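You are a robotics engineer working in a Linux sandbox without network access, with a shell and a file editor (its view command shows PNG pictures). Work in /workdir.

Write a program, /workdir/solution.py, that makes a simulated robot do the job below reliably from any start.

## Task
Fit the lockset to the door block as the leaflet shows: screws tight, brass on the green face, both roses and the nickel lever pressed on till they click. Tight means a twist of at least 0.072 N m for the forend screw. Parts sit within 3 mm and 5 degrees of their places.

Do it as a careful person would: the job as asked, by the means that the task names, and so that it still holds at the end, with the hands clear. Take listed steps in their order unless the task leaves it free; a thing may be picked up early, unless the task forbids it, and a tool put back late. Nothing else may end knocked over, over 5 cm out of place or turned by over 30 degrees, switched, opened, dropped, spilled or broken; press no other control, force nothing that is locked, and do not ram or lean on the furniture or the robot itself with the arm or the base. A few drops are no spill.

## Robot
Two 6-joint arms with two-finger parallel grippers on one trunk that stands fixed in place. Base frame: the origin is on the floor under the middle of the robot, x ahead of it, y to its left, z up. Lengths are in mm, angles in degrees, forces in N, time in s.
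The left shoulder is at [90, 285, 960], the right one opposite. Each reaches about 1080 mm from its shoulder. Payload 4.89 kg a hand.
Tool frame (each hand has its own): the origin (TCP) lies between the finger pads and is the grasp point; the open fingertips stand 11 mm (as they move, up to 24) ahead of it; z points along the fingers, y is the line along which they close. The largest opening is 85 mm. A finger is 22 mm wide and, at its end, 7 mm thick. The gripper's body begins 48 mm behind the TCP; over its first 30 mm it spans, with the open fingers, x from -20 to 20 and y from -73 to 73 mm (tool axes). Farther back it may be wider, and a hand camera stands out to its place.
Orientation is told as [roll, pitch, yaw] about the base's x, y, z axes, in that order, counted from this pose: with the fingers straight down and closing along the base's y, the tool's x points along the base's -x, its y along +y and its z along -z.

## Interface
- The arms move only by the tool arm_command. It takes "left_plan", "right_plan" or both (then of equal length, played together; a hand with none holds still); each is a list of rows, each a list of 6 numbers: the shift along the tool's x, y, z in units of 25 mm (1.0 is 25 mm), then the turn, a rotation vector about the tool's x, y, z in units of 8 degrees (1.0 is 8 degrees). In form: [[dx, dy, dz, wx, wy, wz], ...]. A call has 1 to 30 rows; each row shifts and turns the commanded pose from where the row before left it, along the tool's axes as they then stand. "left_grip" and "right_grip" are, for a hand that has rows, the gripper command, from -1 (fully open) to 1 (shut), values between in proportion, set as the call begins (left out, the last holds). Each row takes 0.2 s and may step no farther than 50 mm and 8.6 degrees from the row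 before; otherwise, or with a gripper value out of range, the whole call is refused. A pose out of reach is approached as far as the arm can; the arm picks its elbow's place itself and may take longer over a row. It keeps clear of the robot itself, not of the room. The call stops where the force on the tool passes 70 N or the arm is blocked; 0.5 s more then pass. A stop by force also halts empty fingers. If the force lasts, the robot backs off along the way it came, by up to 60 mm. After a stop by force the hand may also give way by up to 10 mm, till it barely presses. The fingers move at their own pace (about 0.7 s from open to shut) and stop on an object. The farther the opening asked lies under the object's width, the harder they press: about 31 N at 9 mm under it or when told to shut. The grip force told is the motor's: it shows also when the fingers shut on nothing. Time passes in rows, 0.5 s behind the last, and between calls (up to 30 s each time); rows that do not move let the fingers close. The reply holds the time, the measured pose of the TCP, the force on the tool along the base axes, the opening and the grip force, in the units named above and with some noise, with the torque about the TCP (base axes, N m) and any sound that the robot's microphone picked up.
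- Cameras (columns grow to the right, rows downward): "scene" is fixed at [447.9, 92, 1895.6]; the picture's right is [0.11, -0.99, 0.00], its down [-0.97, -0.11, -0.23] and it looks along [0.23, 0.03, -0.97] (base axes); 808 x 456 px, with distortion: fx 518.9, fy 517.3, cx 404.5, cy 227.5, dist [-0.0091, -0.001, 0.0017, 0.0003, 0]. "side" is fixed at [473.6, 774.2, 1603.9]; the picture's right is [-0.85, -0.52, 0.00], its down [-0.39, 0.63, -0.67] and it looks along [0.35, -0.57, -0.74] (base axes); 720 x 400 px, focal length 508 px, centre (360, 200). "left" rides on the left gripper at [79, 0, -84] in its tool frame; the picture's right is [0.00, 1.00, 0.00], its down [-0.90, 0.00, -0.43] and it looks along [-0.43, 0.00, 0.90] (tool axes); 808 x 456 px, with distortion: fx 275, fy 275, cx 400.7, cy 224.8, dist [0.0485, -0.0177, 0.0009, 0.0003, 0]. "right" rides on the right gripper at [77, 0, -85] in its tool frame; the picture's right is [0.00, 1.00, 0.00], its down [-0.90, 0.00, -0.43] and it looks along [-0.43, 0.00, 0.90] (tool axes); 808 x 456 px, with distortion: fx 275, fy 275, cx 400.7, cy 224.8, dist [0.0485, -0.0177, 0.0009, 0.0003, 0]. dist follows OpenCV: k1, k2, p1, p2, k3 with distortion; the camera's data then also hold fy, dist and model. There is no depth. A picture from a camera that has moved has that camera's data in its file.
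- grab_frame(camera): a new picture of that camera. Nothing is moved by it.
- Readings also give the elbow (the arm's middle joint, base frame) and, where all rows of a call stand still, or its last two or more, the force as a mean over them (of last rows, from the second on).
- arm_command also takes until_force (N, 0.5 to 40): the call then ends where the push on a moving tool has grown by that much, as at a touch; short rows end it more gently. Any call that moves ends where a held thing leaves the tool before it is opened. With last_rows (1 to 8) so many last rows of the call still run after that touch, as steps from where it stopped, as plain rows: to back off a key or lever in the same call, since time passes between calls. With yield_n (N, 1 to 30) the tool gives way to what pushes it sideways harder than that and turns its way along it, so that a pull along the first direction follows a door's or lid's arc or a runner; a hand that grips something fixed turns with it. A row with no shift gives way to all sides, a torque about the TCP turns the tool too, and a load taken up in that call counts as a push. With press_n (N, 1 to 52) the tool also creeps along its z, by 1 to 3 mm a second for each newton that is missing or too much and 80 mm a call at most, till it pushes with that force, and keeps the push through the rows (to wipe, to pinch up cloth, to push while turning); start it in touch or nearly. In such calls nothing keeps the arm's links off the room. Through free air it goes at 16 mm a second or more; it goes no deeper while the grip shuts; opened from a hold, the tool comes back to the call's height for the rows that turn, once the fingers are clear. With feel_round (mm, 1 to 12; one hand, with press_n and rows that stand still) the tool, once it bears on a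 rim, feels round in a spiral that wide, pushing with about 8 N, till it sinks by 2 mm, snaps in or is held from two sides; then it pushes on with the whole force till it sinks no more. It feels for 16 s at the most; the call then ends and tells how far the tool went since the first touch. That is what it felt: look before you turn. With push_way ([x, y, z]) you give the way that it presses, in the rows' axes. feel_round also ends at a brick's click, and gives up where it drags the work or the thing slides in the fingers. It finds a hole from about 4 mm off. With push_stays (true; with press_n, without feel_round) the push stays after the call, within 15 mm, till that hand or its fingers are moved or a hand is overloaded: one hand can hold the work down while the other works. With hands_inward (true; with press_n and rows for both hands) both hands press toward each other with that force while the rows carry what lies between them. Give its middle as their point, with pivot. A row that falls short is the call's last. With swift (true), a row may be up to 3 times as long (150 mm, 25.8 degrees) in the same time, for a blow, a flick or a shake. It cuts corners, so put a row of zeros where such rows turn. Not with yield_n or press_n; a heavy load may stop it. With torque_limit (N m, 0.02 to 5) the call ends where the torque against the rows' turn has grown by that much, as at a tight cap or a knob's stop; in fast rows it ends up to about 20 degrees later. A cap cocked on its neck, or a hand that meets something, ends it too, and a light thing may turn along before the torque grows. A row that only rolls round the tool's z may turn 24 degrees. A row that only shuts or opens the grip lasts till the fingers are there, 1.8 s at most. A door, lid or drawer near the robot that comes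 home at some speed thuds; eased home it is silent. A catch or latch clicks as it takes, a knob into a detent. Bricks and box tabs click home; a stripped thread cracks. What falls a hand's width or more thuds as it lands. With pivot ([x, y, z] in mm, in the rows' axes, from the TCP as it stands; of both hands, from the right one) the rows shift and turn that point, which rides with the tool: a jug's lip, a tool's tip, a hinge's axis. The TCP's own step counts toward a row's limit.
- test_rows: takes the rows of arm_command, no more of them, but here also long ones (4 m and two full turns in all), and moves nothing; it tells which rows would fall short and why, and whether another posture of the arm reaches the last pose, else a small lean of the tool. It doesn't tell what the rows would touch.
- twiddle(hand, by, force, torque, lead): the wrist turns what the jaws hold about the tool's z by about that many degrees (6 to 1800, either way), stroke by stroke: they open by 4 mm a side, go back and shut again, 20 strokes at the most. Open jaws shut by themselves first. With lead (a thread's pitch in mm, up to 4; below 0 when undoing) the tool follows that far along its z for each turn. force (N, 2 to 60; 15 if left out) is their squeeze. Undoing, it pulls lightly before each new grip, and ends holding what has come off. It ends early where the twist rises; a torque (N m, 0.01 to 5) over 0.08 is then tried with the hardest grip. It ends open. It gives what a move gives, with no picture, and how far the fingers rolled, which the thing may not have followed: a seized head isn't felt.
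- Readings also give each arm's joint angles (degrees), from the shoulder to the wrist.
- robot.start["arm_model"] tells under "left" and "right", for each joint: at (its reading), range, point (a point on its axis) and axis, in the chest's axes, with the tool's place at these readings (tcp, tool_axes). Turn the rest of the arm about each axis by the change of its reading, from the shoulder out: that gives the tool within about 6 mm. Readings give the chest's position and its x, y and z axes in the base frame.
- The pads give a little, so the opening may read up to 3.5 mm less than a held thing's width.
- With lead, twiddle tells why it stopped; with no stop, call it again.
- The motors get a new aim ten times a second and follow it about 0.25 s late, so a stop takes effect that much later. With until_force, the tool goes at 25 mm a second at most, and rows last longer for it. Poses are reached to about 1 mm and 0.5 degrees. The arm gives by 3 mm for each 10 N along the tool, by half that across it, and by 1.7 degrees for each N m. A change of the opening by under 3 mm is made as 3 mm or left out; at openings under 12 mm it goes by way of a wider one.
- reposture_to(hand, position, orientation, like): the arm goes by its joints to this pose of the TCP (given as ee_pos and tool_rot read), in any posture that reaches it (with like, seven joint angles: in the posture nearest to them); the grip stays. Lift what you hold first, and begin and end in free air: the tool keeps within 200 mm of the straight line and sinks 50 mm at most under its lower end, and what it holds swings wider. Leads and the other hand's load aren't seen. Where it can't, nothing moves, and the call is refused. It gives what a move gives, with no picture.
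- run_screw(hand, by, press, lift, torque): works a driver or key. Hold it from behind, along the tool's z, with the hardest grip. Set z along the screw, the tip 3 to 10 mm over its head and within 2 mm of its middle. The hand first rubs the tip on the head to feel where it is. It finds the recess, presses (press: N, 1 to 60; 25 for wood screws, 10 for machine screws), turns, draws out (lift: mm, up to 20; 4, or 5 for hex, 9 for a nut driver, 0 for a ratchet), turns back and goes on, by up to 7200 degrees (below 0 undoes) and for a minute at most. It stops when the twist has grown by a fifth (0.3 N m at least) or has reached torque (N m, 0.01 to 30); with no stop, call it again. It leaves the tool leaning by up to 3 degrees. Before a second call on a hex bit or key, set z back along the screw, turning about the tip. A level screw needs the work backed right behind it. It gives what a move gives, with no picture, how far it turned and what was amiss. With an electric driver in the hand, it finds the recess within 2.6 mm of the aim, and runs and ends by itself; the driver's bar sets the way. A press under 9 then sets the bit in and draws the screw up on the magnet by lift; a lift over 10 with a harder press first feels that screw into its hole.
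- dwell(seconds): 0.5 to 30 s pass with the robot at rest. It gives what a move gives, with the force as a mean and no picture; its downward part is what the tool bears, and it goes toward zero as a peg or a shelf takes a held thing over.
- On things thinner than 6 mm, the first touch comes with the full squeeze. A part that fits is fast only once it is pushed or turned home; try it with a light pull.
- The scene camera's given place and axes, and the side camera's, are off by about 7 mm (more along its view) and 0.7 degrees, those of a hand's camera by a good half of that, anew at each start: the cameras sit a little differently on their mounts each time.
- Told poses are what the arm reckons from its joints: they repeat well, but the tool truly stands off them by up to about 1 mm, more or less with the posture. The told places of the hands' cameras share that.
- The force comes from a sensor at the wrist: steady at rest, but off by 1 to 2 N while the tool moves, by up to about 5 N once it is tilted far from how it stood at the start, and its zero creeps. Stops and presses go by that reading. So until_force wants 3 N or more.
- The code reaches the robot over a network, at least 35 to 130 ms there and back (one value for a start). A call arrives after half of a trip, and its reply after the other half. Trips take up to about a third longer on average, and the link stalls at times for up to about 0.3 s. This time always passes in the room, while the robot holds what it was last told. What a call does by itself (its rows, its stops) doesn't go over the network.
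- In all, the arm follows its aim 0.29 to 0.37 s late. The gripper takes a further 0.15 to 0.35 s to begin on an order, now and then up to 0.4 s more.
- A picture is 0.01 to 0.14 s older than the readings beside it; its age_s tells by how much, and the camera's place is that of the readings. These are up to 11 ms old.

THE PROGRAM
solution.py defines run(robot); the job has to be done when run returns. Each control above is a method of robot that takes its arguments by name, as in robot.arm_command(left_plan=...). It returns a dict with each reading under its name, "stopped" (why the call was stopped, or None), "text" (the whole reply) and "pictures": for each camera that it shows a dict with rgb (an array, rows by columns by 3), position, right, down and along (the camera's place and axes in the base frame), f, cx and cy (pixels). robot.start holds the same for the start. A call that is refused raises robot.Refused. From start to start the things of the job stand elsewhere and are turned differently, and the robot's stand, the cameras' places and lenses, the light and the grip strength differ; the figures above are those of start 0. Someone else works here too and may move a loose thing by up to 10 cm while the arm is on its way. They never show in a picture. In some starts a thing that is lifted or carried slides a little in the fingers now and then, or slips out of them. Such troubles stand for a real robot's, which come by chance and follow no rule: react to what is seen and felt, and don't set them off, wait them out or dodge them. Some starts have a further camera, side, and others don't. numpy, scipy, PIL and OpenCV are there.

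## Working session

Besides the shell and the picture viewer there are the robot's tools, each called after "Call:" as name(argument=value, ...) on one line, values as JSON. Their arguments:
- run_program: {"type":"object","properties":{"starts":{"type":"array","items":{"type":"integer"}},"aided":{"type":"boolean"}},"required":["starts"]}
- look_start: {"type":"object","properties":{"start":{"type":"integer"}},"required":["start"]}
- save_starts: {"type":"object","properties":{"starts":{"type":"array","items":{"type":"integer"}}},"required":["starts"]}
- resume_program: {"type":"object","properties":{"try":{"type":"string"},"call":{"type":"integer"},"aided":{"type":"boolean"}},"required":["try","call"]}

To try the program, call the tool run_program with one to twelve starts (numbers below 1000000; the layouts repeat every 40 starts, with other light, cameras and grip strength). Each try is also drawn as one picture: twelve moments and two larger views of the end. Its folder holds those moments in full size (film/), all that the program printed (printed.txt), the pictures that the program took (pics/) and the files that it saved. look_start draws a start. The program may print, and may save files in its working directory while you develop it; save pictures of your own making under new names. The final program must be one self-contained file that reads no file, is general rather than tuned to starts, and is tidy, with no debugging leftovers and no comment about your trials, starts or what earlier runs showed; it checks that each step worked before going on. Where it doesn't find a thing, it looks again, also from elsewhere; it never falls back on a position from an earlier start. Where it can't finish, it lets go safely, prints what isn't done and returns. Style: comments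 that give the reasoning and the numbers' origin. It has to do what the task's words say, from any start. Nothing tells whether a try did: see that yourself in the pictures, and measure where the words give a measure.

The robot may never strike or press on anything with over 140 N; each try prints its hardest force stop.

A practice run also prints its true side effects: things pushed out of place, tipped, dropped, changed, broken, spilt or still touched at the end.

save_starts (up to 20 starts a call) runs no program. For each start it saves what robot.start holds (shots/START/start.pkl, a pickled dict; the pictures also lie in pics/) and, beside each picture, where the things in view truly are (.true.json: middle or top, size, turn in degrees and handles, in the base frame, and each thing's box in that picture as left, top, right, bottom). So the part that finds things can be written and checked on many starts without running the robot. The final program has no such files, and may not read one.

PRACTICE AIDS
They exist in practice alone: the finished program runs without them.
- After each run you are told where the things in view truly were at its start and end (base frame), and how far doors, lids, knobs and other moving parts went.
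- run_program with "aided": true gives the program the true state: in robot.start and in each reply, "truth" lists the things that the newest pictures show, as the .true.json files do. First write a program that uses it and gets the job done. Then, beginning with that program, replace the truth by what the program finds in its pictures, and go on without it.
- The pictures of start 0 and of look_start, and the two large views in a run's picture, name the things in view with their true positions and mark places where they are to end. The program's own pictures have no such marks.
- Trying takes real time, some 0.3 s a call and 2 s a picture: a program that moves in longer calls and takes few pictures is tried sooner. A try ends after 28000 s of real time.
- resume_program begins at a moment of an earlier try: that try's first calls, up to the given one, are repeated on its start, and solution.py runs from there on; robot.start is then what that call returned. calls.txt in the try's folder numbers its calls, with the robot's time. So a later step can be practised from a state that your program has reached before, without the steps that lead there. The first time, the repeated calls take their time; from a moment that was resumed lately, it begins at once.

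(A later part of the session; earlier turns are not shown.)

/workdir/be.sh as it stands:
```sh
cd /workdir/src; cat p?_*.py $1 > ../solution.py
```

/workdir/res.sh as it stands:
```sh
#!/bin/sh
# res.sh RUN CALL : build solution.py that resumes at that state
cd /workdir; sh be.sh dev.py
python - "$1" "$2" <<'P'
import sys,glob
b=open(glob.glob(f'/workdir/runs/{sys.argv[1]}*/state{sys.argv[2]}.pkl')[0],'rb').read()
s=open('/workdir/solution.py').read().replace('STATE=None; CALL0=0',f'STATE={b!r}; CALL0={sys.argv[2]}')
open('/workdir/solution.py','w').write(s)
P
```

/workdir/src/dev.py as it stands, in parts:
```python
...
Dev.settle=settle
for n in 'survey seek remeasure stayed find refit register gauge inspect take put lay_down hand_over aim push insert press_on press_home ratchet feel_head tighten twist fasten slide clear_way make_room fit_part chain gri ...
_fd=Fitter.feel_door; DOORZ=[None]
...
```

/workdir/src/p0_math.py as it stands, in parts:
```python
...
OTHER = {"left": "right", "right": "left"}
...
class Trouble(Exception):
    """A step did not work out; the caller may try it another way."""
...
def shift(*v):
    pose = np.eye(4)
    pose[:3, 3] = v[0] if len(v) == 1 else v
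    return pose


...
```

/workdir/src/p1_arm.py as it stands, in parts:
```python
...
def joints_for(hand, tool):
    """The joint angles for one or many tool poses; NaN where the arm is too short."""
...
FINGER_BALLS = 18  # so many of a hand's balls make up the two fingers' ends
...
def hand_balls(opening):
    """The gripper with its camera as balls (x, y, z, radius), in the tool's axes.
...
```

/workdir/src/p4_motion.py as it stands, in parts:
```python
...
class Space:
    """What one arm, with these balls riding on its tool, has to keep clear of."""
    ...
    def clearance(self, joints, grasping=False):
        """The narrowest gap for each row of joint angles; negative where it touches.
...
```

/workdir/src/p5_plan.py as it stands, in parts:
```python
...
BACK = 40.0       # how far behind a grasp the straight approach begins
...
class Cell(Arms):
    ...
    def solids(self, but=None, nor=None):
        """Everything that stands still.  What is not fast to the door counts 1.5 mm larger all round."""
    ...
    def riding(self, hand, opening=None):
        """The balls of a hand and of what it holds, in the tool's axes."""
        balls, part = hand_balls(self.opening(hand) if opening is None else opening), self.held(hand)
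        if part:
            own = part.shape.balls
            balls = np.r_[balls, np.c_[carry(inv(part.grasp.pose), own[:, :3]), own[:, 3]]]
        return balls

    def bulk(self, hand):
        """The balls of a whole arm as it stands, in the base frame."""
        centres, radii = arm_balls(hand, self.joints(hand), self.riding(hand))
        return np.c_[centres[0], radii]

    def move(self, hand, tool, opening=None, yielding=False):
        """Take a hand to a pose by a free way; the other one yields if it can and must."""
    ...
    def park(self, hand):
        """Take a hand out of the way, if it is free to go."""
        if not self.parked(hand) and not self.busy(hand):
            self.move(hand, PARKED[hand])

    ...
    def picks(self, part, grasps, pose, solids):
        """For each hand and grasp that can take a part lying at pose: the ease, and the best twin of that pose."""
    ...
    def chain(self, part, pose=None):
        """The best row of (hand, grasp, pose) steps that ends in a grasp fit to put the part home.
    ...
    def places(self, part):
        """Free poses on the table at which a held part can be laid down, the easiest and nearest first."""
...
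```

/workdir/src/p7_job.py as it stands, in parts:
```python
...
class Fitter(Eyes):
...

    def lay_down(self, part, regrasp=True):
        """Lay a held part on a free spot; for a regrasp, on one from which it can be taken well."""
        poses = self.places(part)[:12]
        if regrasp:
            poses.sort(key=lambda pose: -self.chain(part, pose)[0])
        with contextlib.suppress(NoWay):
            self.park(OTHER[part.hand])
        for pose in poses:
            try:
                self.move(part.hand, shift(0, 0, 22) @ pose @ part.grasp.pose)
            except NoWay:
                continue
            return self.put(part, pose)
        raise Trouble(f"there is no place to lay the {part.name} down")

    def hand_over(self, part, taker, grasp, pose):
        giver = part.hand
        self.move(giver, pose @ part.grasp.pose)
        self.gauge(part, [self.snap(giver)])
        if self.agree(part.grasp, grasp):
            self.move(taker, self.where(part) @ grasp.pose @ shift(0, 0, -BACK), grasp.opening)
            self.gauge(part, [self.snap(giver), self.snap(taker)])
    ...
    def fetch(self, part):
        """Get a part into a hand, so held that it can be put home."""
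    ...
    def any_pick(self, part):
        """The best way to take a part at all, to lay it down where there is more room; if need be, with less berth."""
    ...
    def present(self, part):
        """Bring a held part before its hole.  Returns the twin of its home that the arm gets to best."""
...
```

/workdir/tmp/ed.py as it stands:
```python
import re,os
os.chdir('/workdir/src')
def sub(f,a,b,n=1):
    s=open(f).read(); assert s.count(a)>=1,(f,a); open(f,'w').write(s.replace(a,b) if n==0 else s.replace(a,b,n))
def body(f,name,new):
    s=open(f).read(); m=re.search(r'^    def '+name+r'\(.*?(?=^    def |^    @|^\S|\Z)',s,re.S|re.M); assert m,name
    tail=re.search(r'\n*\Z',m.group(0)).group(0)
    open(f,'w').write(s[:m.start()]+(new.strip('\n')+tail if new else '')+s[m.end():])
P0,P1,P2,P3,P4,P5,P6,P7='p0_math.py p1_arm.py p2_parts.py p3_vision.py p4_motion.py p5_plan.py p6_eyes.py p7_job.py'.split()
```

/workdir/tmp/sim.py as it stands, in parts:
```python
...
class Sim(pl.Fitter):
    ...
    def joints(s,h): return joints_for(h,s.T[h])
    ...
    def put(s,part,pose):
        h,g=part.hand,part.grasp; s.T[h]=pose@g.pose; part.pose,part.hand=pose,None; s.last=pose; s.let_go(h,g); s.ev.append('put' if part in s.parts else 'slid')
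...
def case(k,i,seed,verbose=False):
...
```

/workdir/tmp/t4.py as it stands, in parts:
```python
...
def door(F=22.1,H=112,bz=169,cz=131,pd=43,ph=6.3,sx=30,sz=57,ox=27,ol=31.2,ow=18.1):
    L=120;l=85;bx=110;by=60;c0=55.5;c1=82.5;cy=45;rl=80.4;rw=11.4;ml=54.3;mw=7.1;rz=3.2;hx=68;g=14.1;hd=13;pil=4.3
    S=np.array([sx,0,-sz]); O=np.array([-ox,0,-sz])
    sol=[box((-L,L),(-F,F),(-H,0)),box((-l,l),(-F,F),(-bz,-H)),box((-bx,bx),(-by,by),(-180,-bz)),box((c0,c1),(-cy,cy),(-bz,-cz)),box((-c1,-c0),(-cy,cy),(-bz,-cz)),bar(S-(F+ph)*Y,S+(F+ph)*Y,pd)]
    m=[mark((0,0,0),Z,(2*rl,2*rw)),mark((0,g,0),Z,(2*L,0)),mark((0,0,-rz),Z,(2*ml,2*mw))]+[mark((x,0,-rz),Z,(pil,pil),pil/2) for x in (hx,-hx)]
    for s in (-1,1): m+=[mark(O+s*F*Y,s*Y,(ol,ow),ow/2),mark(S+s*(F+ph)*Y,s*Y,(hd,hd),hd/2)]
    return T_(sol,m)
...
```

```bash
cd /workdir/tmp; cat > f1.py <<'E'
from ed import *
body(P7,'lay_down','''
    def lay_down(self, part, regrasp=True):
        """Lay a held part on a free spot; for a regrasp, on one from which it can be taken well."""
        poses = self.places(part)
        if regrasp:
            # Such a spot may lie far off, where the other hand can reach it, so the search widens until there are some.
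            worths = {}
            for k in [*range(len(poses))[:12], *self.rng.permutation(len(poses))[:60]]:
                if len(worths) < 12 or np.isfinite([*worths.values()]).sum() < 3:
                    worths[k] = self.chain(part, poses[k])[0]
            poses = [poses[k] for k in sorted(worths, key=lambda k: -worths[k])]
        with contextlib.suppress(NoWay):
            self.park(OTHER[part.hand])
        for pose in poses[:12]:
            try:
                self.move(part.hand, shift(0, 0, 22) @ pose @ part.grasp.pose)
            except NoWay:
                continue
            return self.put(part, pose)
        raise Trouble(f"there is no place to lay the {part.name} down")
''')
E
python f1.py; (python sim.py "[2,8,26,34]" "[3,5]" "[0]" > s_a.txt 2>&1 &  python sim.py "[7,11,29,35]" "[3,5]" "[0]" > s_b.txt 2>&1; wait); cat s_a.txt s_b.txt | cut -c1-250
```

```text
2 3 0 OK [-159.  -82.] dn takel overr 2 [] 4s
2 5 0 OK [148. 303.] dn takel put taker overl 4 [] 2s
8 3 0 OK [ 37. -97.] up taker 1 [] 0s
8 5 0 OK [ 31. 136.] dn takel put taker overl 4 [] 5s
26 3 0 OK [  21. -176.] dn taker put takel overr 4 [] 5s
26 5 0 OK [176. 238.] dn takel overr 2 [] 1s
34 3 0 OK [ -11. -201.] dn taker overl 2 [] 1s
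34 5 0 OK [ 55. 338.] dn takel put taker overl 4 [] 4s
7 3 0 OK [ 97. -89.] dn taker overl 2 [] 1s
7 5 0 OK [ 93. 311.] dn takel put taker overl 4 [] 3s
11 3 0 OK [  77. -195.] dn taker overl 2 [] 2s
11 5 0 OK [ 85. 393.] dn takel put taker overl 4 [] 3s
29 3 0 FAIL [189.  18.] up ! find ! find ! find ! 7 ['no hand can get at the nickel rose'] 0s
29 5 0 OK [217.  74.] dn takel put taker overl 4 [] 3s
35 3 0 OK [-152.  -44.] dn taker overl 2 [] 2s
35 5 0 OK [ 85. 259.] dn takel put taker overl 4 [] 3s
```

```bash
cd /workdir/tmp; cat > s2.py <<'E'
from sim import *
import traceback
b,p,pose=case(10,1,0)
try: b.fetch(p); b.present(p)
except Trouble: traceback.print_exc()
print(p.hand,b.joints('left'),b.joints('right'),b.door[:3,3])
S=b.solids(p)
for gs in (p.grasps,p.nips):
    pk=b.picks(p,gs,p.pose,S); print(len(pk),sorted([(round(float(v[0]),1),h,round(g.cost,1)) for (h,g),v in pk.items()],reverse=True)[:10])
print(b.chain(p)[0])
h,g,ps=b.any_pick(p); T=ps@g.pose@shift(0,0,-BACK); q=joints_for(h,T); print(h,q,T[:3,3],T[:3,2])
sp=Space(h,np.r_[b.riding(h),hand_balls(g.opening)[:FINGER_BALLS+12]],b.solids(),b.bulk(OTHER[h])); print(sp.clearance(q))
print(Space(h,hand_balls(g.opening),b.solids(),b.bulk(OTHER[h])).clearance(q))
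E
python s2.py
```

```text
10 1 0 FAIL [ 181. -146.] up takel ! takel ! takel ! takel ! 8 ['there is no free way for the left hand'] 3s
None [-35.59 -18.04 112.74  94.7   90.   -35.59] [-35.59 -18.04 112.74  94.7   90.   -35.59] [720.64  30.61 900.01]
0 []
1 [(0.1, 'left', np.float64(19.3))]
-inf
left [ 10.06  83.72  24.29 117.26  34.51 101.18] [903.63 -68.31 765.99] [-0.05 -0.83 -0.56]
[-8.06]
[-2.96]Traceback (most recent call last):
  File "/workdir/tmp/s2.py", line 4, in <module>
    try: b.fetch(p); b.present(p)
         ~~~~~~~^^^
  File "/workdir/src/p7_job.py", line 163, in fetch
    self.pick_up(part, *step)
    ~~~~~~~~~~~~^^^^^^^^^^^^^
  File "/workdir/tmp/sim.py", line 30, in pick_up
    def pick_up(s,part,h,g,pose): s.ev.append('take'+h[0]); super().pick_up(part,h,g,pose)
                                                            ~~~~~~~~~~~~~~~^^^^^^^^^^^^^^^
  File "/workdir/src/p7_job.py", line 98, in pick_up
    taken = self.take(part, hand, grasp, pose)
  File "/workdir/src/p7_job.py", line 75, in take
    self.move(hand, pose @ grasp.pose @ shift(0, 0, -BACK), grasp.opening)
    ~~~~~~~~~^^^^^^^^^^^^^^^^^^^^^^^^^^^^^^^^^^^^^^^^^^^^^^^^^^^^^^^^^^^^^
  File "/workdir/src/p5_plan.py", line 110, in move
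    raise NoWay(f"there is no free way for the {hand} hand")
v.NoWay: there is no free way for the left hand
```

```bash
cd /workdir; for d in runs/0[5-8]*; do [ -f $d/log.txt ] && awk -v d=$(basename $d) '/!! SLIP/{s=$0; sub(/.*SLIP\? /,"",s); sub(/the held.*/,"",s); n=$1; f=1} f&&/slipped out/&&!p{p=$0; sub(/.* the /,"",$0)} f&&/ seek |stayed.*True/{x=$0; gsub(/ +/," ",x); gsub(/ +/," ",s); print d,n,s,"=>",x; f=0;p=0}' $d/log.txt; done | grep -v 082_start120 | cut -c1-200 | tail -70; ls runs | grep -E '^0(6[89]|7|8)' | wc -l
```

```text
053_start8 709 right [ 770.6 -107.5 844. ] door [ -49.9 -137.6 -56. ] stopped in row 5 (right hand):  =>  719 1641 seek thumbturn cylinder 5 [ 782.5 -110.7 766. ] E[ 0.4 0.3 -0. ]
053_start8 899 left [777.8 170.2 915.3] door [-42.7 140.1 15.3] stopped in row 30 (left hand):  =>  920 2143 seek nickel lever 9 None 
057_start8 820 left [745.1 208.6 871.6] door [-75.4 178.4 -28.5] stopped in row 30 (left hand):  =>  832 1836 seek nickel lever 5 [852.1 269.5 729.7] E[0.3 0.6 0.5]
058_start4 663 right [768.7 -49.7 838.9] door [ -1.2 -130.3 -61.8] stopped in row 16 (right hand):  =>  673 1418 seek thumbturn cylinder 5 [ 787.8 -119. 733.6] E[0.1 1.1 0.8]
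058_start4 794 right [ 793.3 -156. 791.5] door [ 23.5 -236.6 -109.2] stopped in row 5 (right hand):  =>  815 1762 seek nickel lever 9 None 
068_start18 709 left [493.4 40.6 791.6] door [ -98.6 -352.9 -109.1] stopped in row 5 (left hand):  =>  720 1523 ! seek the left hand was stopped on its way: out of reach
068_start18 753 left [725.2 72.8 884.1] door [ 42.6 -166.2 -16.6] stopped in row 22 (left hand):  =>  765 1653 seek nickel lever 5 [719.9 62.5 730.1] E[0.1 0.6 1.2]
068_start20 588 right [803.6 7.2 857.4] door [ 33.3 -73. -42.7] stopped in row 30 (right hand):  =>  603 1288 seek nickel rose 5 [818.6 -33.4 729.5] E[ 0.5 -0.4 -0.5]
068_start20 610 right [922.1 27.1 973.7] door [151.8 -52.7 73.6] stopped in row 23 (right hand):  =>  623 1354 seek nickel rose 5 [939. -11.7 720. ] E[0. 0.3 0. ]
068_start22 636 right [784.1 -42.4 845.4] door [ 14.1 -72.9 -55. ] stopped in row 14 (right hand):  =>  650 1396 seek nickel rose 5 [770.4 -8. 752.4] E[0.2 0.3 0.5]
068_start22 708 left [668.3 423.2 792.1] door [-101.8 392.6 -108.3] stopped in row 5 (left hand):  =>  718 1566 seek brass rose 5 [669.9 424.9 720.3] E[-0.1 0.9 0.3]
069_start27 55 left [734.1 137.2 967.9] door [ 14.3 106.7 66.7] stopped in row 4 (left hand):  =>  65 175 seek mortise lock 5 [683.1 137. 736.8] E[-0. 0.3 -0.4]
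069_start27 876 right [ 873.1 -142.2 971.8] door [ 153.2 -172.7 70.6] stopped in row 27 (right hand):  =>  892 1833 seek nickel lever 7 None 
069_start30 710 left [825.3 443.5 815.1] door [ 55.4 313. -84.8] stopped in row 4 (left hand):  =>  720 1521 seek brass rose 5 [822.5 477.6 718.8] E[-0.5 0.6 -1.2]
070_start25 729 right [625.1 31.3 847.7] door [-145.7 -48.2 -51.6] stopped in row 5 (right hand):  =>  740 1594 seek thumbturn cylinder 5 [622.8 38.2 765.9] E[-0.2 -1.8 -0.1]
070_start25 812 left [ 719.3 -226.4 882.1] door [ -51.5 -305.9 -17.2] stopped in row 24 (left hand):  =>  825 1810 seek brass lever 5 [ 717.8 -298.6 730.3] E[ 1.5 -0.9 0.9]
071_start36 81 right [ 811.8 -147.1 900.1] door [ 40.9 -125.8 -0.2] stopped in row 5 (right hand):  =>  91 255 seek far forend screw 5 [ 720.4 -183.1 725.8] E[ 0.1 -1.8 1.4]
071_start36 768 right [ 744.6 -178.6 884.7] door [ -26.2 -157.5 -15.6] stopped in row 30 (right hand):  =>  788 1721 seek thumbturn cylinder 9 None 
071_start36 1073 right [670. 167.6 909.7] door [-101.5 188.6 9.4] stopped in row 25 (right hand):  => 1092 2593 seek nickel lever 9 None 
077_start18 785 right [702.8 139.6 900.6] door [ -20.4 -134.8 -0.3] stopped in row 16 (right hand):  =>  804 1733 seek nickel lever 9 None 
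077_start25 81 right [ 981. -211.6 975.5] door [ 210.5 -290.9 76.4] stopped in row 19 (right hand):  =>  91 255 seek far forend screw 5 [ 986.6 -322.1 724.2] E[-0.5 -1.6 -0.1]
077_start25 100 right [ 916. 3.4 1008.5] door [145.3 -75.9 109.4] stopped in row 24 (right hand):  =>  111 309 seek far forend screw 5 [991.2 -30.2 725.3] E[ 1.1 -0.5 0.9]
077_start25 998 left [834.2 168.7 997.5] door [63.4 89.3 98.4] stopped in row 16 (left hand):  => 1007 2110 seek brass lever 3 None 
077_start3 718 left [745.6 -37.1 851.3] door [ 24.9 -67.6 -48.9] stopped in row 28 (left hand):  =>  733 1512 seek nickel rose 5 [826.4 -60.2 729.3] E[ 0.4 -0.2 -0.7]
077_start3 776 right [ 761. -256.6 849.5] door [ 39.9 -287.1 -50.7] stopped in row 5 (right hand):  =>  786 1641 seek thumbturn cylinder 5 [ 764.8 -264.2 766.1] E[-0.2 -0.1 0.1]
077_start4 688 right [691.3 -91. 821.7] door [ -78.6 -171.6 -79. ] stopped in row 6 (right hand):  =>  698 1422 seek nickel rose 5 [ 657.7 -108.4 738. ] E[-0.3 0.6 0. ]
077_start4 754 left [885.8 353.7 792.4] door [ 115.7 273.2 -108.3] stopped in row 5 (left hand):  =>  764 1579 seek brass rose 5 [888.7 356.1 721.5] E[-0.3 0.1 1.5]
077_start8 784 right [ 877.9 -120. 917.5] door [ 57.5 -150.2 17.4] stopped in row 10 (right hand):  =>  796 1672 seek thumbturn cylinder 5 [949.3 -83.3 734. ] E[ 0.3 -0.2 1. ]
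077_start8 854 left [848. 363.5 817. ] door [ 27.7 333.3 -83.1] stopped in row 4 (left hand):  =>  866 1856 seek brass rose 5 [838.9 421.3 720. ] E[0.9 0.3 0. ]
078_start100 792 left [ 719.2 -159.5 842.5] door [ -51.5 -239.3 -58. ] stopped in row 8 (left hand):  =>  811 1763 seek nickel lever 9 None 
078_start102 721 right [742.1 -91.1 847.5] door [ -27.7 -120.4 -53.8] stopped in row 28 (right hand):  =>  736 1561 seek thumbturn cylinder 5 [ 746.9 -171.7 733.9] E[-0.3 -0.8 1.2]
078_start105 378 right [846.2 -2.7 845.4] door [ 76.9 -82.4 -55.1] stopped in row 10 (right hand):  =>  392 853 seek near forend screw 5 [864.4 -25.1 725. ] E[-0.8 -1.1 0.6]
078_start105 736 right [627.1 28.9 846.1] door [-142.2 -51.1 -54.4] stopped in row 5 (right hand):  =>  747 1574 seek thumbturn cylinder 5 [622.3 41.6 766.7] E[-0.7 -0.4 0.7]
078_start105 774 left [823.2 315. 812.3] door [ 53.6 235.3 -88.2] stopped in row 8 (left hand):  =>  784 1665 seek brass rose 5 [839.7 325.8 719.6] E[-0.3 -0.2 -0.4]
079_start102 716 left [668.7 421.4 792.9] door [-102.6 391.8 -108.7] stopped in row 5 (left hand):  =>  726 1575 seek brass rose 5 [671.2 422.3 721.4] E[ 0.2 -0.7 1.4]
079_start104 601 left [735.9 9.8 791.4] door [ 16.8 -119.5 -109.3] stopped in row 5 (left hand):  =>  611 1308 seek nickel rose 5 [736.7 14.1 720.6] E[-0.3 -0.9 0.6]
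079_start104 754 right [749.3 19.9 854.4] door [ 30.2 -109.4 -46.3] stopped in row 23 (right hand):  =>  778 1703 seek nickel lever 9 None 
079_start104 811 right [759.4 -62.5 818.7] door [ 40.3 -191.8 -82. ] stopped in row 8 (right hand):  =>  833 1863 seek nickel lever 9 None 
079_start104 874 right [ 771.9 -111.5 874.7] door [ 52.8 -240.8 -26. ] stopped in row 16 (right hand):  =>  889 2011 seek nickel lever 7 None 
079_start106 94 left [902.4 212.1 836.1] door [132.5 281. -63.9] stopped in row 26 (left hand):  =>  112 304 seek far forend screw 9 None 
079_start112 731 left [828. 673.8 792.2] door [ 108. 343.1 -109.1] stopped in row 5 (left hand):  =>  745 1624 seek brass rose 7 [825.6 673.9 721.1] E[-1.4 0.9 1.1]
079_start115 716 left [708.4 83.8 850. ] door [ -27.6 -119. -50.6] stopped in row 23 (left hand):  =>  741 1592 seek thumbturn cylinder 9 None 
079_start119 706 left [789. 229. 851.7] door [ 68.6 249.8 -49.1] stopped in row 4 (left hand):  =>  716 1551 seek brass rose 5 [771.4 273.2 720.8] E[ 0.4 -0.8 0.8]
081_start106 892 right [ 870.2 -169.4 933.3] door [ 100.2 -100.4 33.3] stopped in row 29 (right hand):  =>  915 1943 seek nickel lever 9 None 
082_start127 805 right [804.9 -95.1 957.3] door [ 35.3 -124.6 57.1] stopped in row 22 (right hand):  =>  825 1793 seek nickel lever 9 None 
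79
```

```bash
cd /workdir; cat runs/082_start124/printed.txt | cut -c1-200; grep -n '!' runs/082_start124/log.txt | head -20 | cut -c1-160; sh res.sh 082_start120 726
```

```text
Trouble: the left hand got no proper hold of the near forend screw.
Trouble: there is no free way for the left hand.
Trouble: there is no free way for the left hand.
Trouble: there is no free way for the left hand.
LEFT [] time 1915.5 calls 889 pics 86 cpu 83
OFF [] grip 29.7 MB 300
383: 393    840   ! take the left hand got no proper hold of the near forend screw
384: 393    840  ! fit_part the left hand got no proper hold of the near forend screw
399: 403    869   ! take there is no free way for the left hand
400: 403    869  ! fit_part there is no free way for the left hand
405: 403    869   ! take there is no free way for the left hand
406: 403    869  ! fit_part there is no free way for the left hand
411: 403    869   ! take there is no free way for the left hand
412: 403    869  ! fit_part there is no free way for the left hand
```

Call:
resume_program(try="082_start120", call=726, aided=true)

```text
start 120: the program ran to its end; ended at 2004 s after 224 calls; force stops 0; side effects: none; picture: runs/083_start120/film.png
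truly, at the start (base frame, mm): mortise lock middle [842.0, 338.0, 780.0], turned -79.0 degrees; brass lever middle [664.0, 379.0, 729.0], turned 12.0 degrees; thumbturn cylinder middle [620.0, 72.0, 757.0], turned 157.0 degrees; forend screw middle [749.0, -122.0, 723.0], turned -146.0 degrees; forend screw middle [746.0, 236.0, 723.0], turned 109.0 degrees; brass rose middle [661.0, 219.0, 725.0], turned -175.0 degrees; nickel rose middle [882.0, 12.0, 725.0], turned 80.0 degrees; nickel lever middle [690.0, -228.0, 729.0], turned -52.0 degrees; drilled block middle [680.0, -50.0, 729.0], turned -90.0 degrees
truly, at the end (base frame, mm): mortise lock middle [770.0, 130.0, 869.0], turned -90.0 degrees; brass lever middle [800.0, 147.0, 797.0], turned -91.0 degrees; thumbturn cylinder middle [743.0, 117.0, 842.0], turned -90.0 degrees; forend screw middle [838.0, 130.0, 892.0], turned -161.0 degrees; forend screw middle [702.0, 130.0, 892.0], turned 121.0 degrees; brass rose middle [800.0, 157.0, 843.0], turned 0.0 degrees; nickel rose middle [800.0, 103.0, 843.0], turned 0.0 degrees; nickel lever middle [799.0, 69.0, 797.0], turned -27.0 degrees
truly, parts that move: way bar (green end pushed in: it drives in; red: o slides from -5 (shut) to 5 (open) mm: 5 at the start, 5 to 5 on the way, 5 at the end; electric cross screwdriver shaft turns from 0 (shut) to 360 (open) degrees: -0 at the start, -0 to -0 on the way, -0 at the end
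Trouble: the brass rose has slipped out of the right hand.
Trouble: the brass rose has slipped out of the left hand.
LEFT [] time 2004.0 calls 949 pics 53 cpu 49
OFF [] grip 36.4 MB 278
```

```bash
cd /workdir; W=190 ./lg 082_start124 375 425 | head -70; W=190 ./lg 082_start125 0 2000 | grep -B8 -A14 'take the .* no proper' | head -50;  W=190 ./lg 082_start129 0 2000 | grep -B10 -A12 'aim the .* not so held' | head -50
```

```text
 376 813 * l [838.1 79.9 924.9] F [0.1, 0.0, -0.3] T -0.05 op 8.8 the torque grew by the amount asked; the commanded pose is now the measured one
 379 816 ratchet 0.5 3 0.09 = True n 1 hops 3 lean 0.0 door 900.33 low 0.43..0.43 fxy 0.1 g 29.3 [-131.0]
 382 823 * l [838.1 79.8 928.1] F [0.0, 0.2, 1.0] T 0.0 op 0.0 TOUCH
 383 824 feel_head 0.18 top 904.32
 383 824 > fit_part near screw
 383 824 chain 20.6 l
 383 824 > take near screw left G(w9 z[-0.99, 0.0, -0.11] f1) [686.9 170.9 725.8]
 385 828 refit slotted block c22 [pic32l] Fit([868. 224.1 720.8] 0.99 n68) E[2.1 -0.8 0.8]
 385 828 refit drilled block c23 [pic32l] Fit([542.2 -59.9 720.1] 0.60 n86) E[-137.8 40.1 0.1]
 385 828 refit near screw c24 [pic32l] Fit([687.6 169.6 725.7] 0.75 n53) E[1.4 -1.7 1.3]
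 389 834 * l [690.2 167. 744.4] F [1.1, -0.4, 0.6] T -0.01 op 16.8 TOUCH
 393 840 ! take the left hand got no proper hold of the near screw
 393 840 ! fit_part the left hand got no proper hold of the near screw
 393 840 > fit_part near screw
 393 840 stayed near screw = False
 393 840 > find near screw
 399 855 refit slotted block c25 [pic33l pic34l pic35l] Fit([867.4 224.9 720.8] 0.86 n177) E[1.3 -0.2 0.8]
 399 855 refit drilled block c26 [pic33l pic34l pic35l] Fit([680.2 -100.9 721. ] 0.94 n113) E[0.2 -0.8 1. ]
 399 855 refit thumbturn cylinder c27 [pic33l pic34l pic35l] Fit([769.2 -14.3 766.9] 0.74 n102) E[0.2 -1.4 0.9]
 399 855 refit brass lever c28 [pic33l pic34l pic35l] Fit([686. 358.5 730. ] 0.84 n390) E[0.7 -0.4 1. ]
 403 869 remeasure [750.3 176.9 726. ] [pic36l pic37l] Fit([750.3 177.5 725.9] 0.80 n80) tilt 83.6 E[0.5 -0.8 1.6]
 403 869 seek near screw 5 [750.3 177.5 725.9] E[0.5 -0.8 1.6]
 403 869 chain 8.4 l
 403 869 > take near screw left G(w9 z[-0.99, 0.0, -0.11] f1) [750.3 177.5 725.9]
 403 869 ! take there is no free way for the left hand
 403 869 ! fit_part there is no free way for the left hand
 403 869 > fit_part near screw
 403 869 chain 7.0 l
 403 869 > take near screw left G(w9 z[-0.97, 0.0, -0.24] f1) [750.3 177.5 725.9]
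 403 869 ! take there is no free way for the left hand
 403 869 ! fit_part there is no free way for the left hand
 403 869 > fit_part near screw
 403 869 chain 5.4 l
 403 869 > take near screw left G(w9 z[-0.99, 0.0, -0.11] f1) [750.3 177.5 725.9]
 403 869 ! take there is no free way for the left hand
 403 869 ! fit_part there is no free way for the left hand
 403 869 > fit_part near screw
 403 869 chain 5.0 l
 403 869 > take near screw left G(w9 z[-1.0, 0.0, 0.09] f1) [750.3 177.5 725.9]
 405 874 refit slotted block c29 [pic38l] Fit([866.5 224.1 720.7] 0.00 n0) E[0.5 -0.9 0.7]
 405 874 refit thumbturn cylinder c30 [pic38l] Fit([768.3 -13.7 766.7] 0.00 n0) E[-0.7 -0.7 0.7]
 405 874 refit brass rose c31 [pic38l] Fit([890.3 355. 720.7] 0.92 n73) E[1.3 0. 0.7]
 405 874 refit near screw c32 [pic38l] Fit([750.8 178. 725.7] 0.59 n53) E[1. -0.1 1.3]
 408 880 * l [749.2 177.8 746.2] F [0.3, -0.6, -0.5] T 0.0 op 16.8 TOUCH
 411 884 chain 5.0 l
 411 884 > insert near screw
 415 894 gauge c35 [pic39r pic40l] 0.73 n71 step [0.8 0.2 1.5 -0.2 -1.3 -0. ] rel [0.8 0.2 35.1 -0.1 -1.1 -0.2] E[0.2 -0.5 1.6]
 422 919 push near screw [702.1 80.1 904.3] 4 = 9.6
 424 922 > tighten near screw
 658 1421 feel_head 0.21 top 904.12
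 658 1421 > fit_part nickel rose
 658 1421 chain 20.8 l
 658 1421 > take nickel rose left G(w52 z[-0.77, 0.0, -0.64] f1) [873.3 132.9 720.7]
 660 1427 refit slotted block c27 [pic36l] Fit([696.8 148.2 720.3] 0.25 n108) E[-129.1 -87.8 0.3]
 660 1427 refit brass rose c28 [pic36l] Fit([728.9 152.2 720.9] 0.90 n31) E[-0.1 1.2 0.9]
 660 1427 refit nickel rose c29 [pic36l] Fit([872.8 133.1 720.6] 0.89 n144) E[-0.2 1.1 0.6]
 662 1431 * l [874.8 144.7 750.6] F [-3.2, -0.6, -0.5] T 0.54 op 63.5 TOUCH
 663 1432 ! take the left hand got no proper hold of the nickel rose
 663 1432 ! fit_part the left hand got no proper hold of the nickel rose
 663 1432 > fit_part nickel rose
 663 1432 stayed nickel rose = False
 663 1432 > find nickel rose
 670 1449 refit slotted block c30 [pic37l pic38r pic39r] Fit([826.2 232.5 720.8] 0.94 n365) E[0.2 0.5 0.8]
 670 1449 refit brass rose c31 [pic37l pic38r pic39r] Fit([729.3 151.4 721. ] 0.88 n178) E[0.3 0.4 1. ]
 674 1468 remeasure [873.2 132.6 720.6] [pic40r pic41r] Fit([873.4 133.2 720.8] 0.84 n199) tilt 0.2 E[0.4 1.2 0.8]
 674 1468 seek nickel rose 5 [873.4 133.2 720.8] E[0.4 1.2 0.8]
 674 1468 chain 2.2 l
 674 1468 > take nickel rose left G(w52 z[0.57, 0.0, -0.82] f1) [873.4 133.2 720.8]
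 678 1483 refit slotted block c32 [pic42l] Fit([825.4 233.2 720.9] 0.94 n145) E[-0.7 1.1 0.9]
 678 1483 refit brass rose c33 [pic42l] Fit([729.5 152.4 720.6] 0.97 n47) E[0.4 1.4 0.6]
 678 1483 refit nickel rose c34 [pic42l] Fit([872.7 133.2 720.6] 0.79 n130) E[-0.3 1.2 0.6]
 682 1491 chain 2.2 l
 370 843 feel_head 0.04 top 904.22
 370 843 > fit_part near screw
 370 843 chain 2.1 r
 370 843 > take near screw right G(w9 z[-1.0, 0.0, 0.09] f1) [899.7 -91.7 725.7]
 373 855 refit nickel rose c19 [pic29r] Fit([865. -38.1 720.4] 0.77 n103) E[1. -0.1 0.4]
 373 855 refit near screw c20 [pic29r] Fit([900. -91.5 725.2] 0.79 n53) E[1.5 0.3 0.9]
 376 861 * r [899. -91.7 747.1] F [0.6, -0.1, 1.6] T -0.03 op 17.2 TOUCH
 379 865 chain 2.1 r
 379 865 > insert near screw
 383 876 gauge c23 [pic30l pic31r] 0.83 n28 step [0.1 0.3 -0. 0.2 -1.2 -0. ] rel [0.2 1. 33.3 0.3 -1. -0.3] E[0.9 -1.2 0.6]
 384 881 ! aim the near screw is not so held that it can be put home
 384 881 ! insert the near screw is not so held that it can be put home
 384 881 ! fit_part the near screw is not so held that it can be put home
 384 881 > fit_part near screw
 384 881 chain -inf 
 384 881 > lay_down near screw
 384 881 chain 20.7 r
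 384 881 chain 20.7 r
 384 881 chain 20.7 r
 384 881 chain 20.7 r
 384 881 chain 20.7 r
 384 881 chain 20.7 r
 384 881 chain 20.7 r
```

```bash
cd /workdir; W=190 ./lg 082_start125 0 700 | grep -E 'slotted|lock' | head -30; cat runs/082_start125/printed.txt | cut -c1-250
```

```text
 39 91 seek tool block 16 [856.6 -274.4 719.8] E[0.3 -0. -0.7]
 39 91 seek slotted block 16 [826.5 236.9 719.9] E[0.5 0.9 -0.1]
 39 91 seek drilled block 16 [630.9 -149.7 720.5] E[0.9 0.3 0.5]
 51 135 > fit_part mortise lock
 51 135 > take mortise lock left G(w10 z[0.0, 0.0, -1.0] f1) [826.5 237. 810.7]
 55 159 refit slotted block c0 [pic22l] Fit([826.5 236.9 719.9] 0.00 n0) E[0.5 0.9 -0.1]
 55 159 refit mortise lock c3 [pic22l] Fit([826.7 236.3 810.5] 0.82 n243) E[0.9 0.3 0.2]
 59 166 > insert mortise lock
 67 188 push mortise lock [719.8 30.2 900.3] 8 = 0.8
 68 189 push mortise lock [719.8 30.2 900.3] 14 = 0.8
 77 213 refit slotted block c10 [pic27r] Fit([697.1 148.5 720.2] 0.84 n65) E[-128.8 -87.4 0.2]
 374 833 refit tool block c21 [pic32r] Fit([857.3 -274.5 719.8] 0.97 n36) E[1.4 -0.3 -0.6]
 660 1427 refit slotted block c27 [pic36l] Fit([696.8 148.2 720.3] 0.25 n108) E[-129.1 -87.8 0.3]
 670 1449 refit slotted block c30 [pic37l pic38r pic39r] Fit([826.2 232.5 720.8] 0.94 n365) E[0.2 0.5 0.8]
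 678 1483 refit slotted block c32 [pic42l] Fit([825.4 233.2 720.9] 0.94 n145) E[-0.7 1.1 0.9]
 700 1538 refit drilled block c41 [pic47r] Fit([632.2 -149.2 719.9] 0.97 n123) E[2.2 0.8 -0.1]
Trouble: the left hand got no proper hold of the nickel rose.
LEFT [] time 1868.0 calls 839 pics 79 cpu 68
OFF [] grip 39.7 MB 331
```

```bash
cd /workdir/tmp; cat case.py; cat ../src/p3_vision.py | sed -n 1,330p
```

```text
from v import *
def load(run):
    d=pickle.load(open(sorted(glob.glob(f'/workdir/runs/{run}*/dump.pkl'))[0],'rb')); return d
def pic(d,n,pose=None):
    h,shot,sol=d['shots'][n]; shot=dict(shot); shot['rgb']=cv2.imdecode(shot['rgb'],1)
    p=Picture(h,shot,[Solid(*x) for x in sol]); p.pose=p.told@d['state']['mounts'][h]
    if pose is not None: C=pose@inv(p.pose); p.pose=pose; p.robot_solids=[s.at(C) for s in p.robot_solids]
    return p
def case(d,k):
    c=d['cases'][k]; return c,Shape([Solid(*x) for x in c['shape'][0]],[Solid(*x) for x in c['shape'][1]]),[pic(d,n,P) for n,P in c['pics']],[Solid(*x) for x in c['others']]
if __name__=='__main__':
    d=load(sys.argv[1]); ims=[]
    for a in sys.argv[2:]:
        if a[0]=='p': ims.append(cv2.resize(bgr(pic(d,int(a[1:]))),(640,360))); continue
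        c,sh,ps,ot=case(d,int(a))
        for p,(n,_) in zip(ps,c['pics']): ims.append(draw(p,[(sh,c['fit'],RED)],ot,size=(400,360),margin=25,tag=f"c{a} p{n} {c['share']:.2f}"))
    grid(ims,min(len(ims),4 if ims[0].shape[1]==400 else 2))


# ---------------------------------------------------------------------------
# Seeing.  Polished metal takes any colour from its surroundings, so things are
# known by their outlines: first roughly, in pictures redrawn as seen from
# straight above, then exactly, by laying the solids' edges on the picture's.
# ---------------------------------------------------------------------------

FAINT = 1.0   # an edge this steep (Lab units a pixel; about three times the grain) counts half


class Picture:
    """A hand camera's picture, freed of distortion, and what of the robot stands in it."""

    def __init__(self, hand, shot, robot_solids):
        self.hand, self.robot_solids = hand, robot_solids
        self.told = self.pose = frame(shot["position"], shot["along"], shot["right"])
        self.lens = np.array([[shot["f"], 0, shot["cx"]], [0, shot.get("fy", shot["f"]), shot["cy"]], [0, 0, 1]])
        self.size = np.array(shot["rgb"].shape[1::-1])
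        maps = cv2.initUndistortRectifyMap(self.lens, np.array(shot.get("dist", [0.0] * 5)), None, self.lens,
                                           tuple(self.size), cv2.CV_32FC1)
        rgb = cv2.remap(shot["rgb"], *maps, cv2.INTER_CUBIC, borderMode=cv2.BORDER_REPLICATE)
        self.lab = cv2.GaussianBlur(cv2.cvtColor(np.float32(rgb / 255), cv2.COLOR_RGB2Lab), (0, 0), 0.6)
        self.glare = min(5 * float((rgb.min(2) > 248).mean()), 1.0)  # 1 where a fifth of it is plain white

    def project(self, points):
        """Pixels of points in the base frame, and whether they fall well inside the picture."""
        local = carry(inv(self.pose), points)
        pixels = (local @ self.lens.T)[:, :2] / np.maximum(local[:, 2:], 1.0)
        return pixels, (local[:, 2] > 20) & (pixels > 12).all(1) & (pixels < self.size - 12).all(1)

    def sample(self, pixels):
        """The Lab colours at a table of pixels."""
        return cv2.remap(self.lab, np.float32(pixels), None, cv2.INTER_LINEAR, borderMode=cv2.BORDER_REPLICATE)

    def lines(self, shape, pose, others):
        """Points, some 4 pixels apart, on those lines of a shape that are in sight; and their directions."""
        eye = self.pose[:3, 3]
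        spacing = 2 ** (round(2 * math.log2(np.linalg.norm(pose[:3, 3] - eye) / 70)) / 2)
        points, ways = visible(shape, pose, eye, spacing)
        keep = self.project(points)[1]
        keep[keep] = ~hidden(points[keep], eye, others + self.robot_solids)
        return points[keep], ways[keep]

    def uncovered(self, solids):
        """A mask of the pixels that show neither the robot nor these solids."""
        mask = np.zeros(self.size[::-1], np.float32)
        mask[8:-8, 12:-12] = 1
        for solid in self.robot_solids + solids:
            local = carry(inv(self.pose), outline(solid, self.pose[:3, 3], 8.0, ends=True)[0])
            local = local[local[:, 2] > 15]
            if len(local) > 2:
                hull = cv2.convexHull(np.int32((local @ self.lens.T)[:, :2] / local[:, 2:]))
                cv2.fillConvexPoly(mask, hull, 0)
        return cv2.erode(mask, np.ones((5, 5)))


@functools.cache
def section(width, length, corner, spacing, ends):
    """Points round a rounded rectangle, and the outline's direction there."""
    def shares(stretch):
        count = max(round(stretch / spacing), 2 * (stretch > 0))
        return np.linspace(0, 1, count + 1) if ends else (np.arange(count) + 0.5) / max(count, 1)

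    centres = CORNERS * (np.array([width, length]) / 2 - corner)
    points, angles = [], []
    for k in range(4):
        here, there = centres[k], centres[(k + 1) % 4]
        bend, side = shares(corner * math.pi / 2), shares(np.linalg.norm(there - here))
        points += [np.tile(here, (len(bend), 1)), here + side[:, None] * (there - here)]
        angles += [k + bend, np.full(len(side), k + 1)]
    angles = np.concatenate(angles) * math.pi / 2
    out = np.c_[np.cos(angles), np.sin(angles)]
    return np.concatenate(points) + corner * out, np.c_[-out[:, 1], out[:, 0]]


def outline(solid, eye, spacing, ends=False):
    """Points on a solid's edges, and where its sides turn away from the eye; and the lines' directions."""
    width, length, height = solid.size
    ring, ways = section(width, length, solid.corner, spacing, ends)
    levels = {-height / 2, height / 2}
    points = [np.c_[ring, np.full(len(ring), z)] for z in levels]
    ways = [np.c_[ways, np.zeros(len(ring))]] * len(levels)
    count, eye = round(height / spacing), carry(inv(solid.pose), eye)[:2]
    for signs in CORNERS if count else []:
        centre = signs * (solid.size[:2] / 2 - solid.corner)
        places, distance = [centre], np.linalg.norm(eye - centre)
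        if solid.corner:
            angles = (math.atan2(*(eye - centre)[::-1])
                      + np.array([-1, 1]) * math.acos(solid.corner / max(distance, solid.corner)))
            places = [centre + solid.corner * out for out in np.c_[np.cos(angles), np.sin(angles)]
                      if (out * signs > 0).all()]
        for place in places:
            points.append(np.c_[np.tile(place, (count, 1)), ((np.arange(count) + 0.5) / count - 0.5) * height])
            ways.append(np.tile(Z, (count, 1)))
    return carry(solid.pose, np.concatenate(points)), np.concatenate(ways) @ solid.pose[:3, :3].T


def hidden(points, eye, solids):
    """Which points the solids hide from the eye.  Each solid is taken as a prism of 16 sides."""
    angles = np.arange(16) * math.pi / 8
    normals = np.r_[np.c_[np.cos(angles), np.sin(angles), np.zeros(16)], [Z, -Z]]
    out = np.zeros(len(points), bool)
    rays = unit(points - eye)
    for solid in solids:
        to, radius = solid.pose[:3, 3] - eye, np.linalg.norm(solid.size) / 2
        toward = rays @ to > (math.sqrt(to @ to - radius ** 2) if to @ to >= radius ** 2 else -math.inf)
        near = np.flatnonzero(~out & toward)   # only the rays through the ball round the solid need be tested
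        if len(near):
            limits = np.abs(normals) @ (solid.size / 2 - solid.corner * (X + Y)) - 0.12
            limits[:16] += 0.98 * solid.corner
            back = inv(solid.pose)
            a, b = carry(back, points[near]) @ normals.T - limits, carry(back, eye) @ normals.T - limits
            crossing = a / np.where(a == b, 1e-9, a - b)
            enter = np.where(a > 0, np.where(b > 0, 2, crossing), 0).max(1)
            out[near] = enter < np.where(b > 0, crossing, 1).min(1, where=a <= 0, initial=1)
    return out


def visible(shape, pose, eye, spacing):
    """Points on those lines of a shape that it does not hide itself, and their directions."""
    solids = shape.at(pose)
    lines = [(*outline(s, eye, spacing), 0 * Z) for s in solids]
    for mark in (m.at(pose) for m in shape.marks):
        if unit(eye - mark.pose[:3, 3]) @ mark.pose[:3, 2] > 0.25:
            lines.append((*outline(mark, eye, spacing), 4 * mark.pose[:3, 2]))  # it may lie in a recess
    keep = ~hidden(np.concatenate([points + lift for points, _, lift in lines]), eye, solids)
    return [np.concatenate([line[k] for line in lines])[keep] for k in (0, 1)]


class Edges:
    """The edges that pictures show across the lines of a shape at a supposed pose."""

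    def __init__(self, shape, pose, pictures, others, axes, spread, most):
        """A step of the pose is counted in these axes, in units of spread.

        Edges are sought as far off as such steps reach, but most pixels at the most.
        """
        offsets = np.arange(-most - 1, most + 2.0)
        slopes, steepness = [], []
        for picture in pictures:
            points, ways = picture.lines(shape, pose, others)
            if not len(points):
                continue
            pixels = picture.project(points)[0]
            along = unit(picture.project(points + 0.1 * ways)[0] - pixels)
            across = np.c_[-along[:, 1], along[:, 0]]
            colours = np.mean([picture.sample((pixels + k * along)[:, None] + offsets[:, None] * across[:, None])
                               for k in (-1.2, 0, 1.2)], 0)
            steepness.append(np.linalg.norm(np.gradient(colours, axis=1), axis=2))
            local = carry(inv(picture.pose), points)
            pull = np.c_[across, -(across * local[:, :2]).sum(1) / local[:, 2]] * picture.lens[0, 0] / local[:, 2:]
            pull = pull @ picture.pose[:3, :3].T @ axes[:3, :3]
            slopes.append(np.c_[pull, np.cross(carry(inv(axes), points), pull) * math.pi / 180] * spread)
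        self.slopes = np.concatenate(slopes or [np.zeros((0, 6))])   # pixels across the line for each step
        steepness = np.concatenate(steepness or [np.zeros((0, len(offsets)))])
        before, peak, after = steepness[:, :-2], steepness[:, 1:-1], steepness[:, 2:]
        self.strength = np.where((peak > before) & (peak >= after), peak ** 2 / (peak ** 2 + FAINT ** 2), 0)
        self.at = offsets[1:-1] + np.clip((before - after) / 2 / np.minimum(before + after - 2 * peak, -1e-6), -1, 1)

    def nearness(self, step, blur):
        off = self.at - (self.slopes @ step)[:, None]
        return self.strength * np.exp(-0.5 * (off / blur) ** 2), off

    def best_step(self, so_far, scale):
        """The step that lays the most lines on edges: drawn by lot, ever nearer round the best ones."""
        rng, most = np.random.default_rng(0), self.at.shape[1] // 2
        some = rng.permutation(len(self.at))[:500]
        steps = np.r_[np.zeros((1, 6)), rng.normal(0, scale, (1500, 6))]
        reach = np.median(np.linalg.norm(self.slopes, axis=1)) * scale
        for share in (0.3, 0.15, 0.07, 0.03):
            blur = max(reach * share * 0.7, 0.8)
            table = np.zeros((len(some), 2 * most + 3), np.float32)
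            for k in range(-math.ceil(2 * blur), math.ceil(2 * blur) + 1):
                moved = cv2.warpAffine(np.float32(self.strength[some]), np.float32([[1, 0, k + 1], [0, 1, 0]]),
                                       table.shape[::-1])
                np.maximum(table, moved * math.exp(-0.5 * (k / blur) ** 2), out=table)
            columns = np.clip(np.rint(steps @ self.slopes[some].T).astype(int) + most + 1, 0, 2 * most + 2)
            worth = (table[np.arange(len(some)), columns].mean(1) * min(len(self.at), 150) / 2
                     - 0.5 * ((so_far + steps) ** 2).sum(1))
            best = steps[np.argsort(-worth)[:20]]
            steps = np.r_[best, np.repeat(best, 30, 0) + rng.normal(0, scale * share, (600, 6))]
        return best[0]

    def settle(self, so_far, step):
        """Least squares from a good step on.  Returns the step, and how firmly the edges hold it."""
        for blur in (1.5, 1.2, 1.0, 0.8, 0.8, 0.8):
            weights, off = self.nearness(step, blur)
            weights /= weights.sum(1, keepdims=True) + 0.25
            firmness = self.slopes.T * weights.sum(1) @ self.slopes
            step = step + np.linalg.solve(firmness + np.eye(6), self.slopes.T @ (weights * off).sum(1) - so_far - step)
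        return step, firmness


Fit = collections.namedtuple("Fit", "pose share count doubt")


def fit(shape, pose, pictures, spread, others=(), axes=None):
    """Lay a shape's lines on the pictures' edges.

    spread tells how far it may be from pose: along and about the given axes, or else its own.
    The result tells the share of its lines' points that lie on an edge, their count, and
    the covariance that is left.
    """
    axes = pose if axes is None else axes
    spread, total, start = np.array(spread, float), np.zeros(6), inv(axes) @ pose
    for scale, most in ((1.0, 30), (0.3, 10), (0, 5)):
        edges = Edges(shape, pose, pictures, list(others), axes @ shift(total[:3] * spread[:3]), spread, most)
        if len(edges.at) < 8:
            return Fit(pose, 0.0, 0, np.diag(spread ** 2))
        step, firmness = edges.settle(total, edges.best_step(total, scale) if scale else np.zeros(6))
        total += step
        pose = axes @ pose_of(total * spread) @ start
    return Fit(pose, edges.nearness(step, 1.0)[0].max(1).mean(), len(edges.at),
               np.linalg.inv(firmness + np.eye(6)) * np.outer(spread, spread))


def sharpness(height, squared_distance):
    """What a view of a level surface is worth: a near and steep one the most."""
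    return (height ** 2 / squared_distance) ** 1.5 * np.minimum(400 ** 2 / squared_distance, 2)


class Overhead:
    """Pictures redrawn as seen from straight above, and blended, for a patch of the table."""

    def __init__(self, pictures, corner, size, others, cell=2.0):
        """The patch begins at the pose corner and spans size along that pose's x and y."""
        self.views = [(picture, picture.uncovered(list(others))) for picture in pictures]
        self.corner, self.cell, self.cells = corner, cell, tuple(int(length / cell) for length in size)

    def blend(self, height, measure):
        """The mean of measure(colours) over the pictures, for the plane this high above the table."""
        plane = self.corner @ shift(0, 0, height)
        total, weights = 0, 0.01
        for picture, uncovered in self.views:
            local = inv(picture.pose) @ plane
            warp = picture.lens @ local[:3, [0, 1, 3]] * [self.cell, self.cell, 1]
            colours, free = (cv2.warpPerspective(layer, warp, self.cells, flags=cv2.INTER_LINEAR | cv2.WARP_INVERSE_MAP)
                             for layer in (picture.lab, uncovered))
            x, y = np.meshgrid(*[np.arange(count, dtype=np.float32) for count in self.cells], sparse=True)
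            eye = np.float32(inv(local)[:3, 3])
            squared = (x * self.cell - eye[0]) ** 2 + (y * self.cell - eye[1]) ** 2 + eye[2] ** 2
            ahead = warp[2, 0] * x + warp[2, 1] * y + warp[2, 2] > 0
            weight = (free > 0.99) * ahead * sharpness(eye[2], squared) * (1 - 0.9 * picture.glare)
            total, weights = total + measure(colours) * weight[..., None], weights + weight
        return np.float32(total / weights[..., None])

    @staticmethod
    def grain(colours):
        """How plainly each pixel lies on an edge, as a vector at twice the edge's angle."""
        colours = cv2.GaussianBlur(colours, (0, 0), 0.7)
        x, y = (cv2.Sobel(colours, -1, *order, scale=1 / 8) for order in ((1, 0), (0, 1)))
        xx, yy, xy = (cv2.transform(a * b, np.ones((1, 3))) for a, b in ((x, x), (y, y), (x, y)))
        return np.dstack([yy - xx, -2 * xy]) / (xx + yy + (1.5 * FAINT) ** 2)[..., None]

    def peaks(self, worth, count):
        """Rows and columns of the highest separate peaks."""
        rows, columns = np.nonzero((worth == maximum_filter(worth, round(24 / self.cell))) & (worth > 0))
        best = np.argsort(-worth[rows, columns])[:count]
        return zip(rows[best], columns[best])

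    def search(self, shape, rest, count, yaws=(0, 360)):
        """The likeliest poses of a shape that lies on the table as in rest, but anywhere and turned anyhow."""
        middle = carry(rest, shape.middle) * (X + Y)
        rest = shift(-middle) @ rest
        points, ways = visible(shape, rest, 1e5 * Z, 4.0)
        keep = np.random.default_rng(0).permutation(np.flatnonzero(np.abs(ways[:, 2]) < 0.7))
        layers = np.rint(points[keep, 2] / 16)
        keep = keep[[(layers == layer).mean() > 0.12 for layer in layers]][:64]
        points, angles = points[keep], np.arctan2(ways[keep, 1], ways[keep, 0])
        layers, radius = np.rint(points[:, 2] / 16), np.linalg.norm(points[:, :2], axis=1).max()
        stride = 1 + round(radius / 120)   # a large thing may be sought in larger steps
        cell, answers = self.cell * stride, {}
        rim = math.ceil(radius / cell) + 1
        for layer in set(layers):
            grain = self.blend(points[layers == layer, 2].mean(), self.grain)
            answers[layer] = [np.pad(cv2.dilate(np.maximum(grain @ np.float32([math.cos(a), math.sin(a)]), 0),
                                                np.ones((2 * stride + 1,) * 2))[::stride, ::stride], rim)
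                              for a in np.arange(8) * math.pi / 4]
        height, width = grain[::stride, ::stride].shape[:2]
        best, best_yaw = np.zeros((2, height, width), np.float32)
        turns = len(shape.twins) if abs(rest[2, 2]) > 0.9 else 1
        for yaw in np.arange(*yaws, min(100 * cell / radius, 15) * turns) / turns:
            offsets = np.rint(carry(turn(Z, yaw), points)[:, :2] / cell).astype(int) + rim
            bins = np.rint((angles + math.radians(yaw)) * 8 / math.pi).astype(int) % 8
            worth = np.zeros_like(best)
            for layer, k, (column, row) in zip(layers, bins, offsets):
                worth += answers[layer][k][row:row + height, column:column + width]
            best_yaw[worth > best] = yaw
            np.maximum(best, worth, out=best)
        return [self.corner @ shift(column * cell, row * cell, 0) @ turn(Z, best_yaw[row, column]) @ rest
                for row, column in self.peaks(best, count)]


def yellowness(shape, pose, pictures, others):
    """How much yellower than the table round it a thing is, where it shows most: glare hides brass."""
    points = carry(pose, shape.balls[:, :3])
    around = points.mean(0) + np.random.default_rng(0).uniform(-70, 70, (80, 3)) * (X + Y)
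    values = [0.0]
    for picture in pictures:
        seen = picture.project(points)[1] & ~hidden(points, picture.pose[:3, 3], others + picture.robot_solids)
        if seen.mean() > 0.6:
            inside, outside = (picture.sample(picture.project(p)[0][None])[0, :, 2] for p in (points[seen], around))
            values.append(np.percentile(inside, 70) - np.percentile(outside, 35))
    return max(values)


def of_colour(brass, shape, pose, pictures, others):
    """Whether a thing is brass, or is not, as it should be.  Nickel's yellowness is under 7, that of brass over 18."""
    return brass is None or brass == (yellowness(shape, pose, best_views(shape, pose, pictures, others), others) > 12)


def best_views(shape, pose, pictures, others, count=4):
    """The pictures that show a thing largest and least hidden."""
    points = carry(pose, shape.balls[::1 + len(shape.balls) // 40, :3])
    worth = [(p.project(points)[1] & ~hidden(points, p.pose[:3, 3], others + p.robot_solids)).mean() ** 2
             * (1 - 0.6 * p.glare) / np.linalg.norm(points.mean(0) - p.pose[:3, 3]) for p in pictures]
    return [pictures[k] for k in np.argsort(worth)[::-1][:count] if worth[k] > 0.3 * max(worth)]


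def fit_lying(shape, pose, pictures, others, off=4.0):
    """Fit a thing that lies on the table, up to about off millimetres from pose."""
    yaw = 0.01 if len(shape.twins) > 2 and abs(pose[2, 2]) > 0.99 else min(70 * off / shape.radius, 15)
    return fit(shape, pose, best_views(shape, pose, pictures, others), (off, off, 0.7, 0.4, 0.4, yaw),
               others, shift(carry(pose, shape.middle)))


def fit_free(shape, pose, pictures, others):
    """Fit a thing that may lean anyhow, a few millimetres and degrees from pose."""
    return fit(shape, pose, pictures, [2.5] * 3 + [min(150 / shape.radius, 6)] * 3,
```

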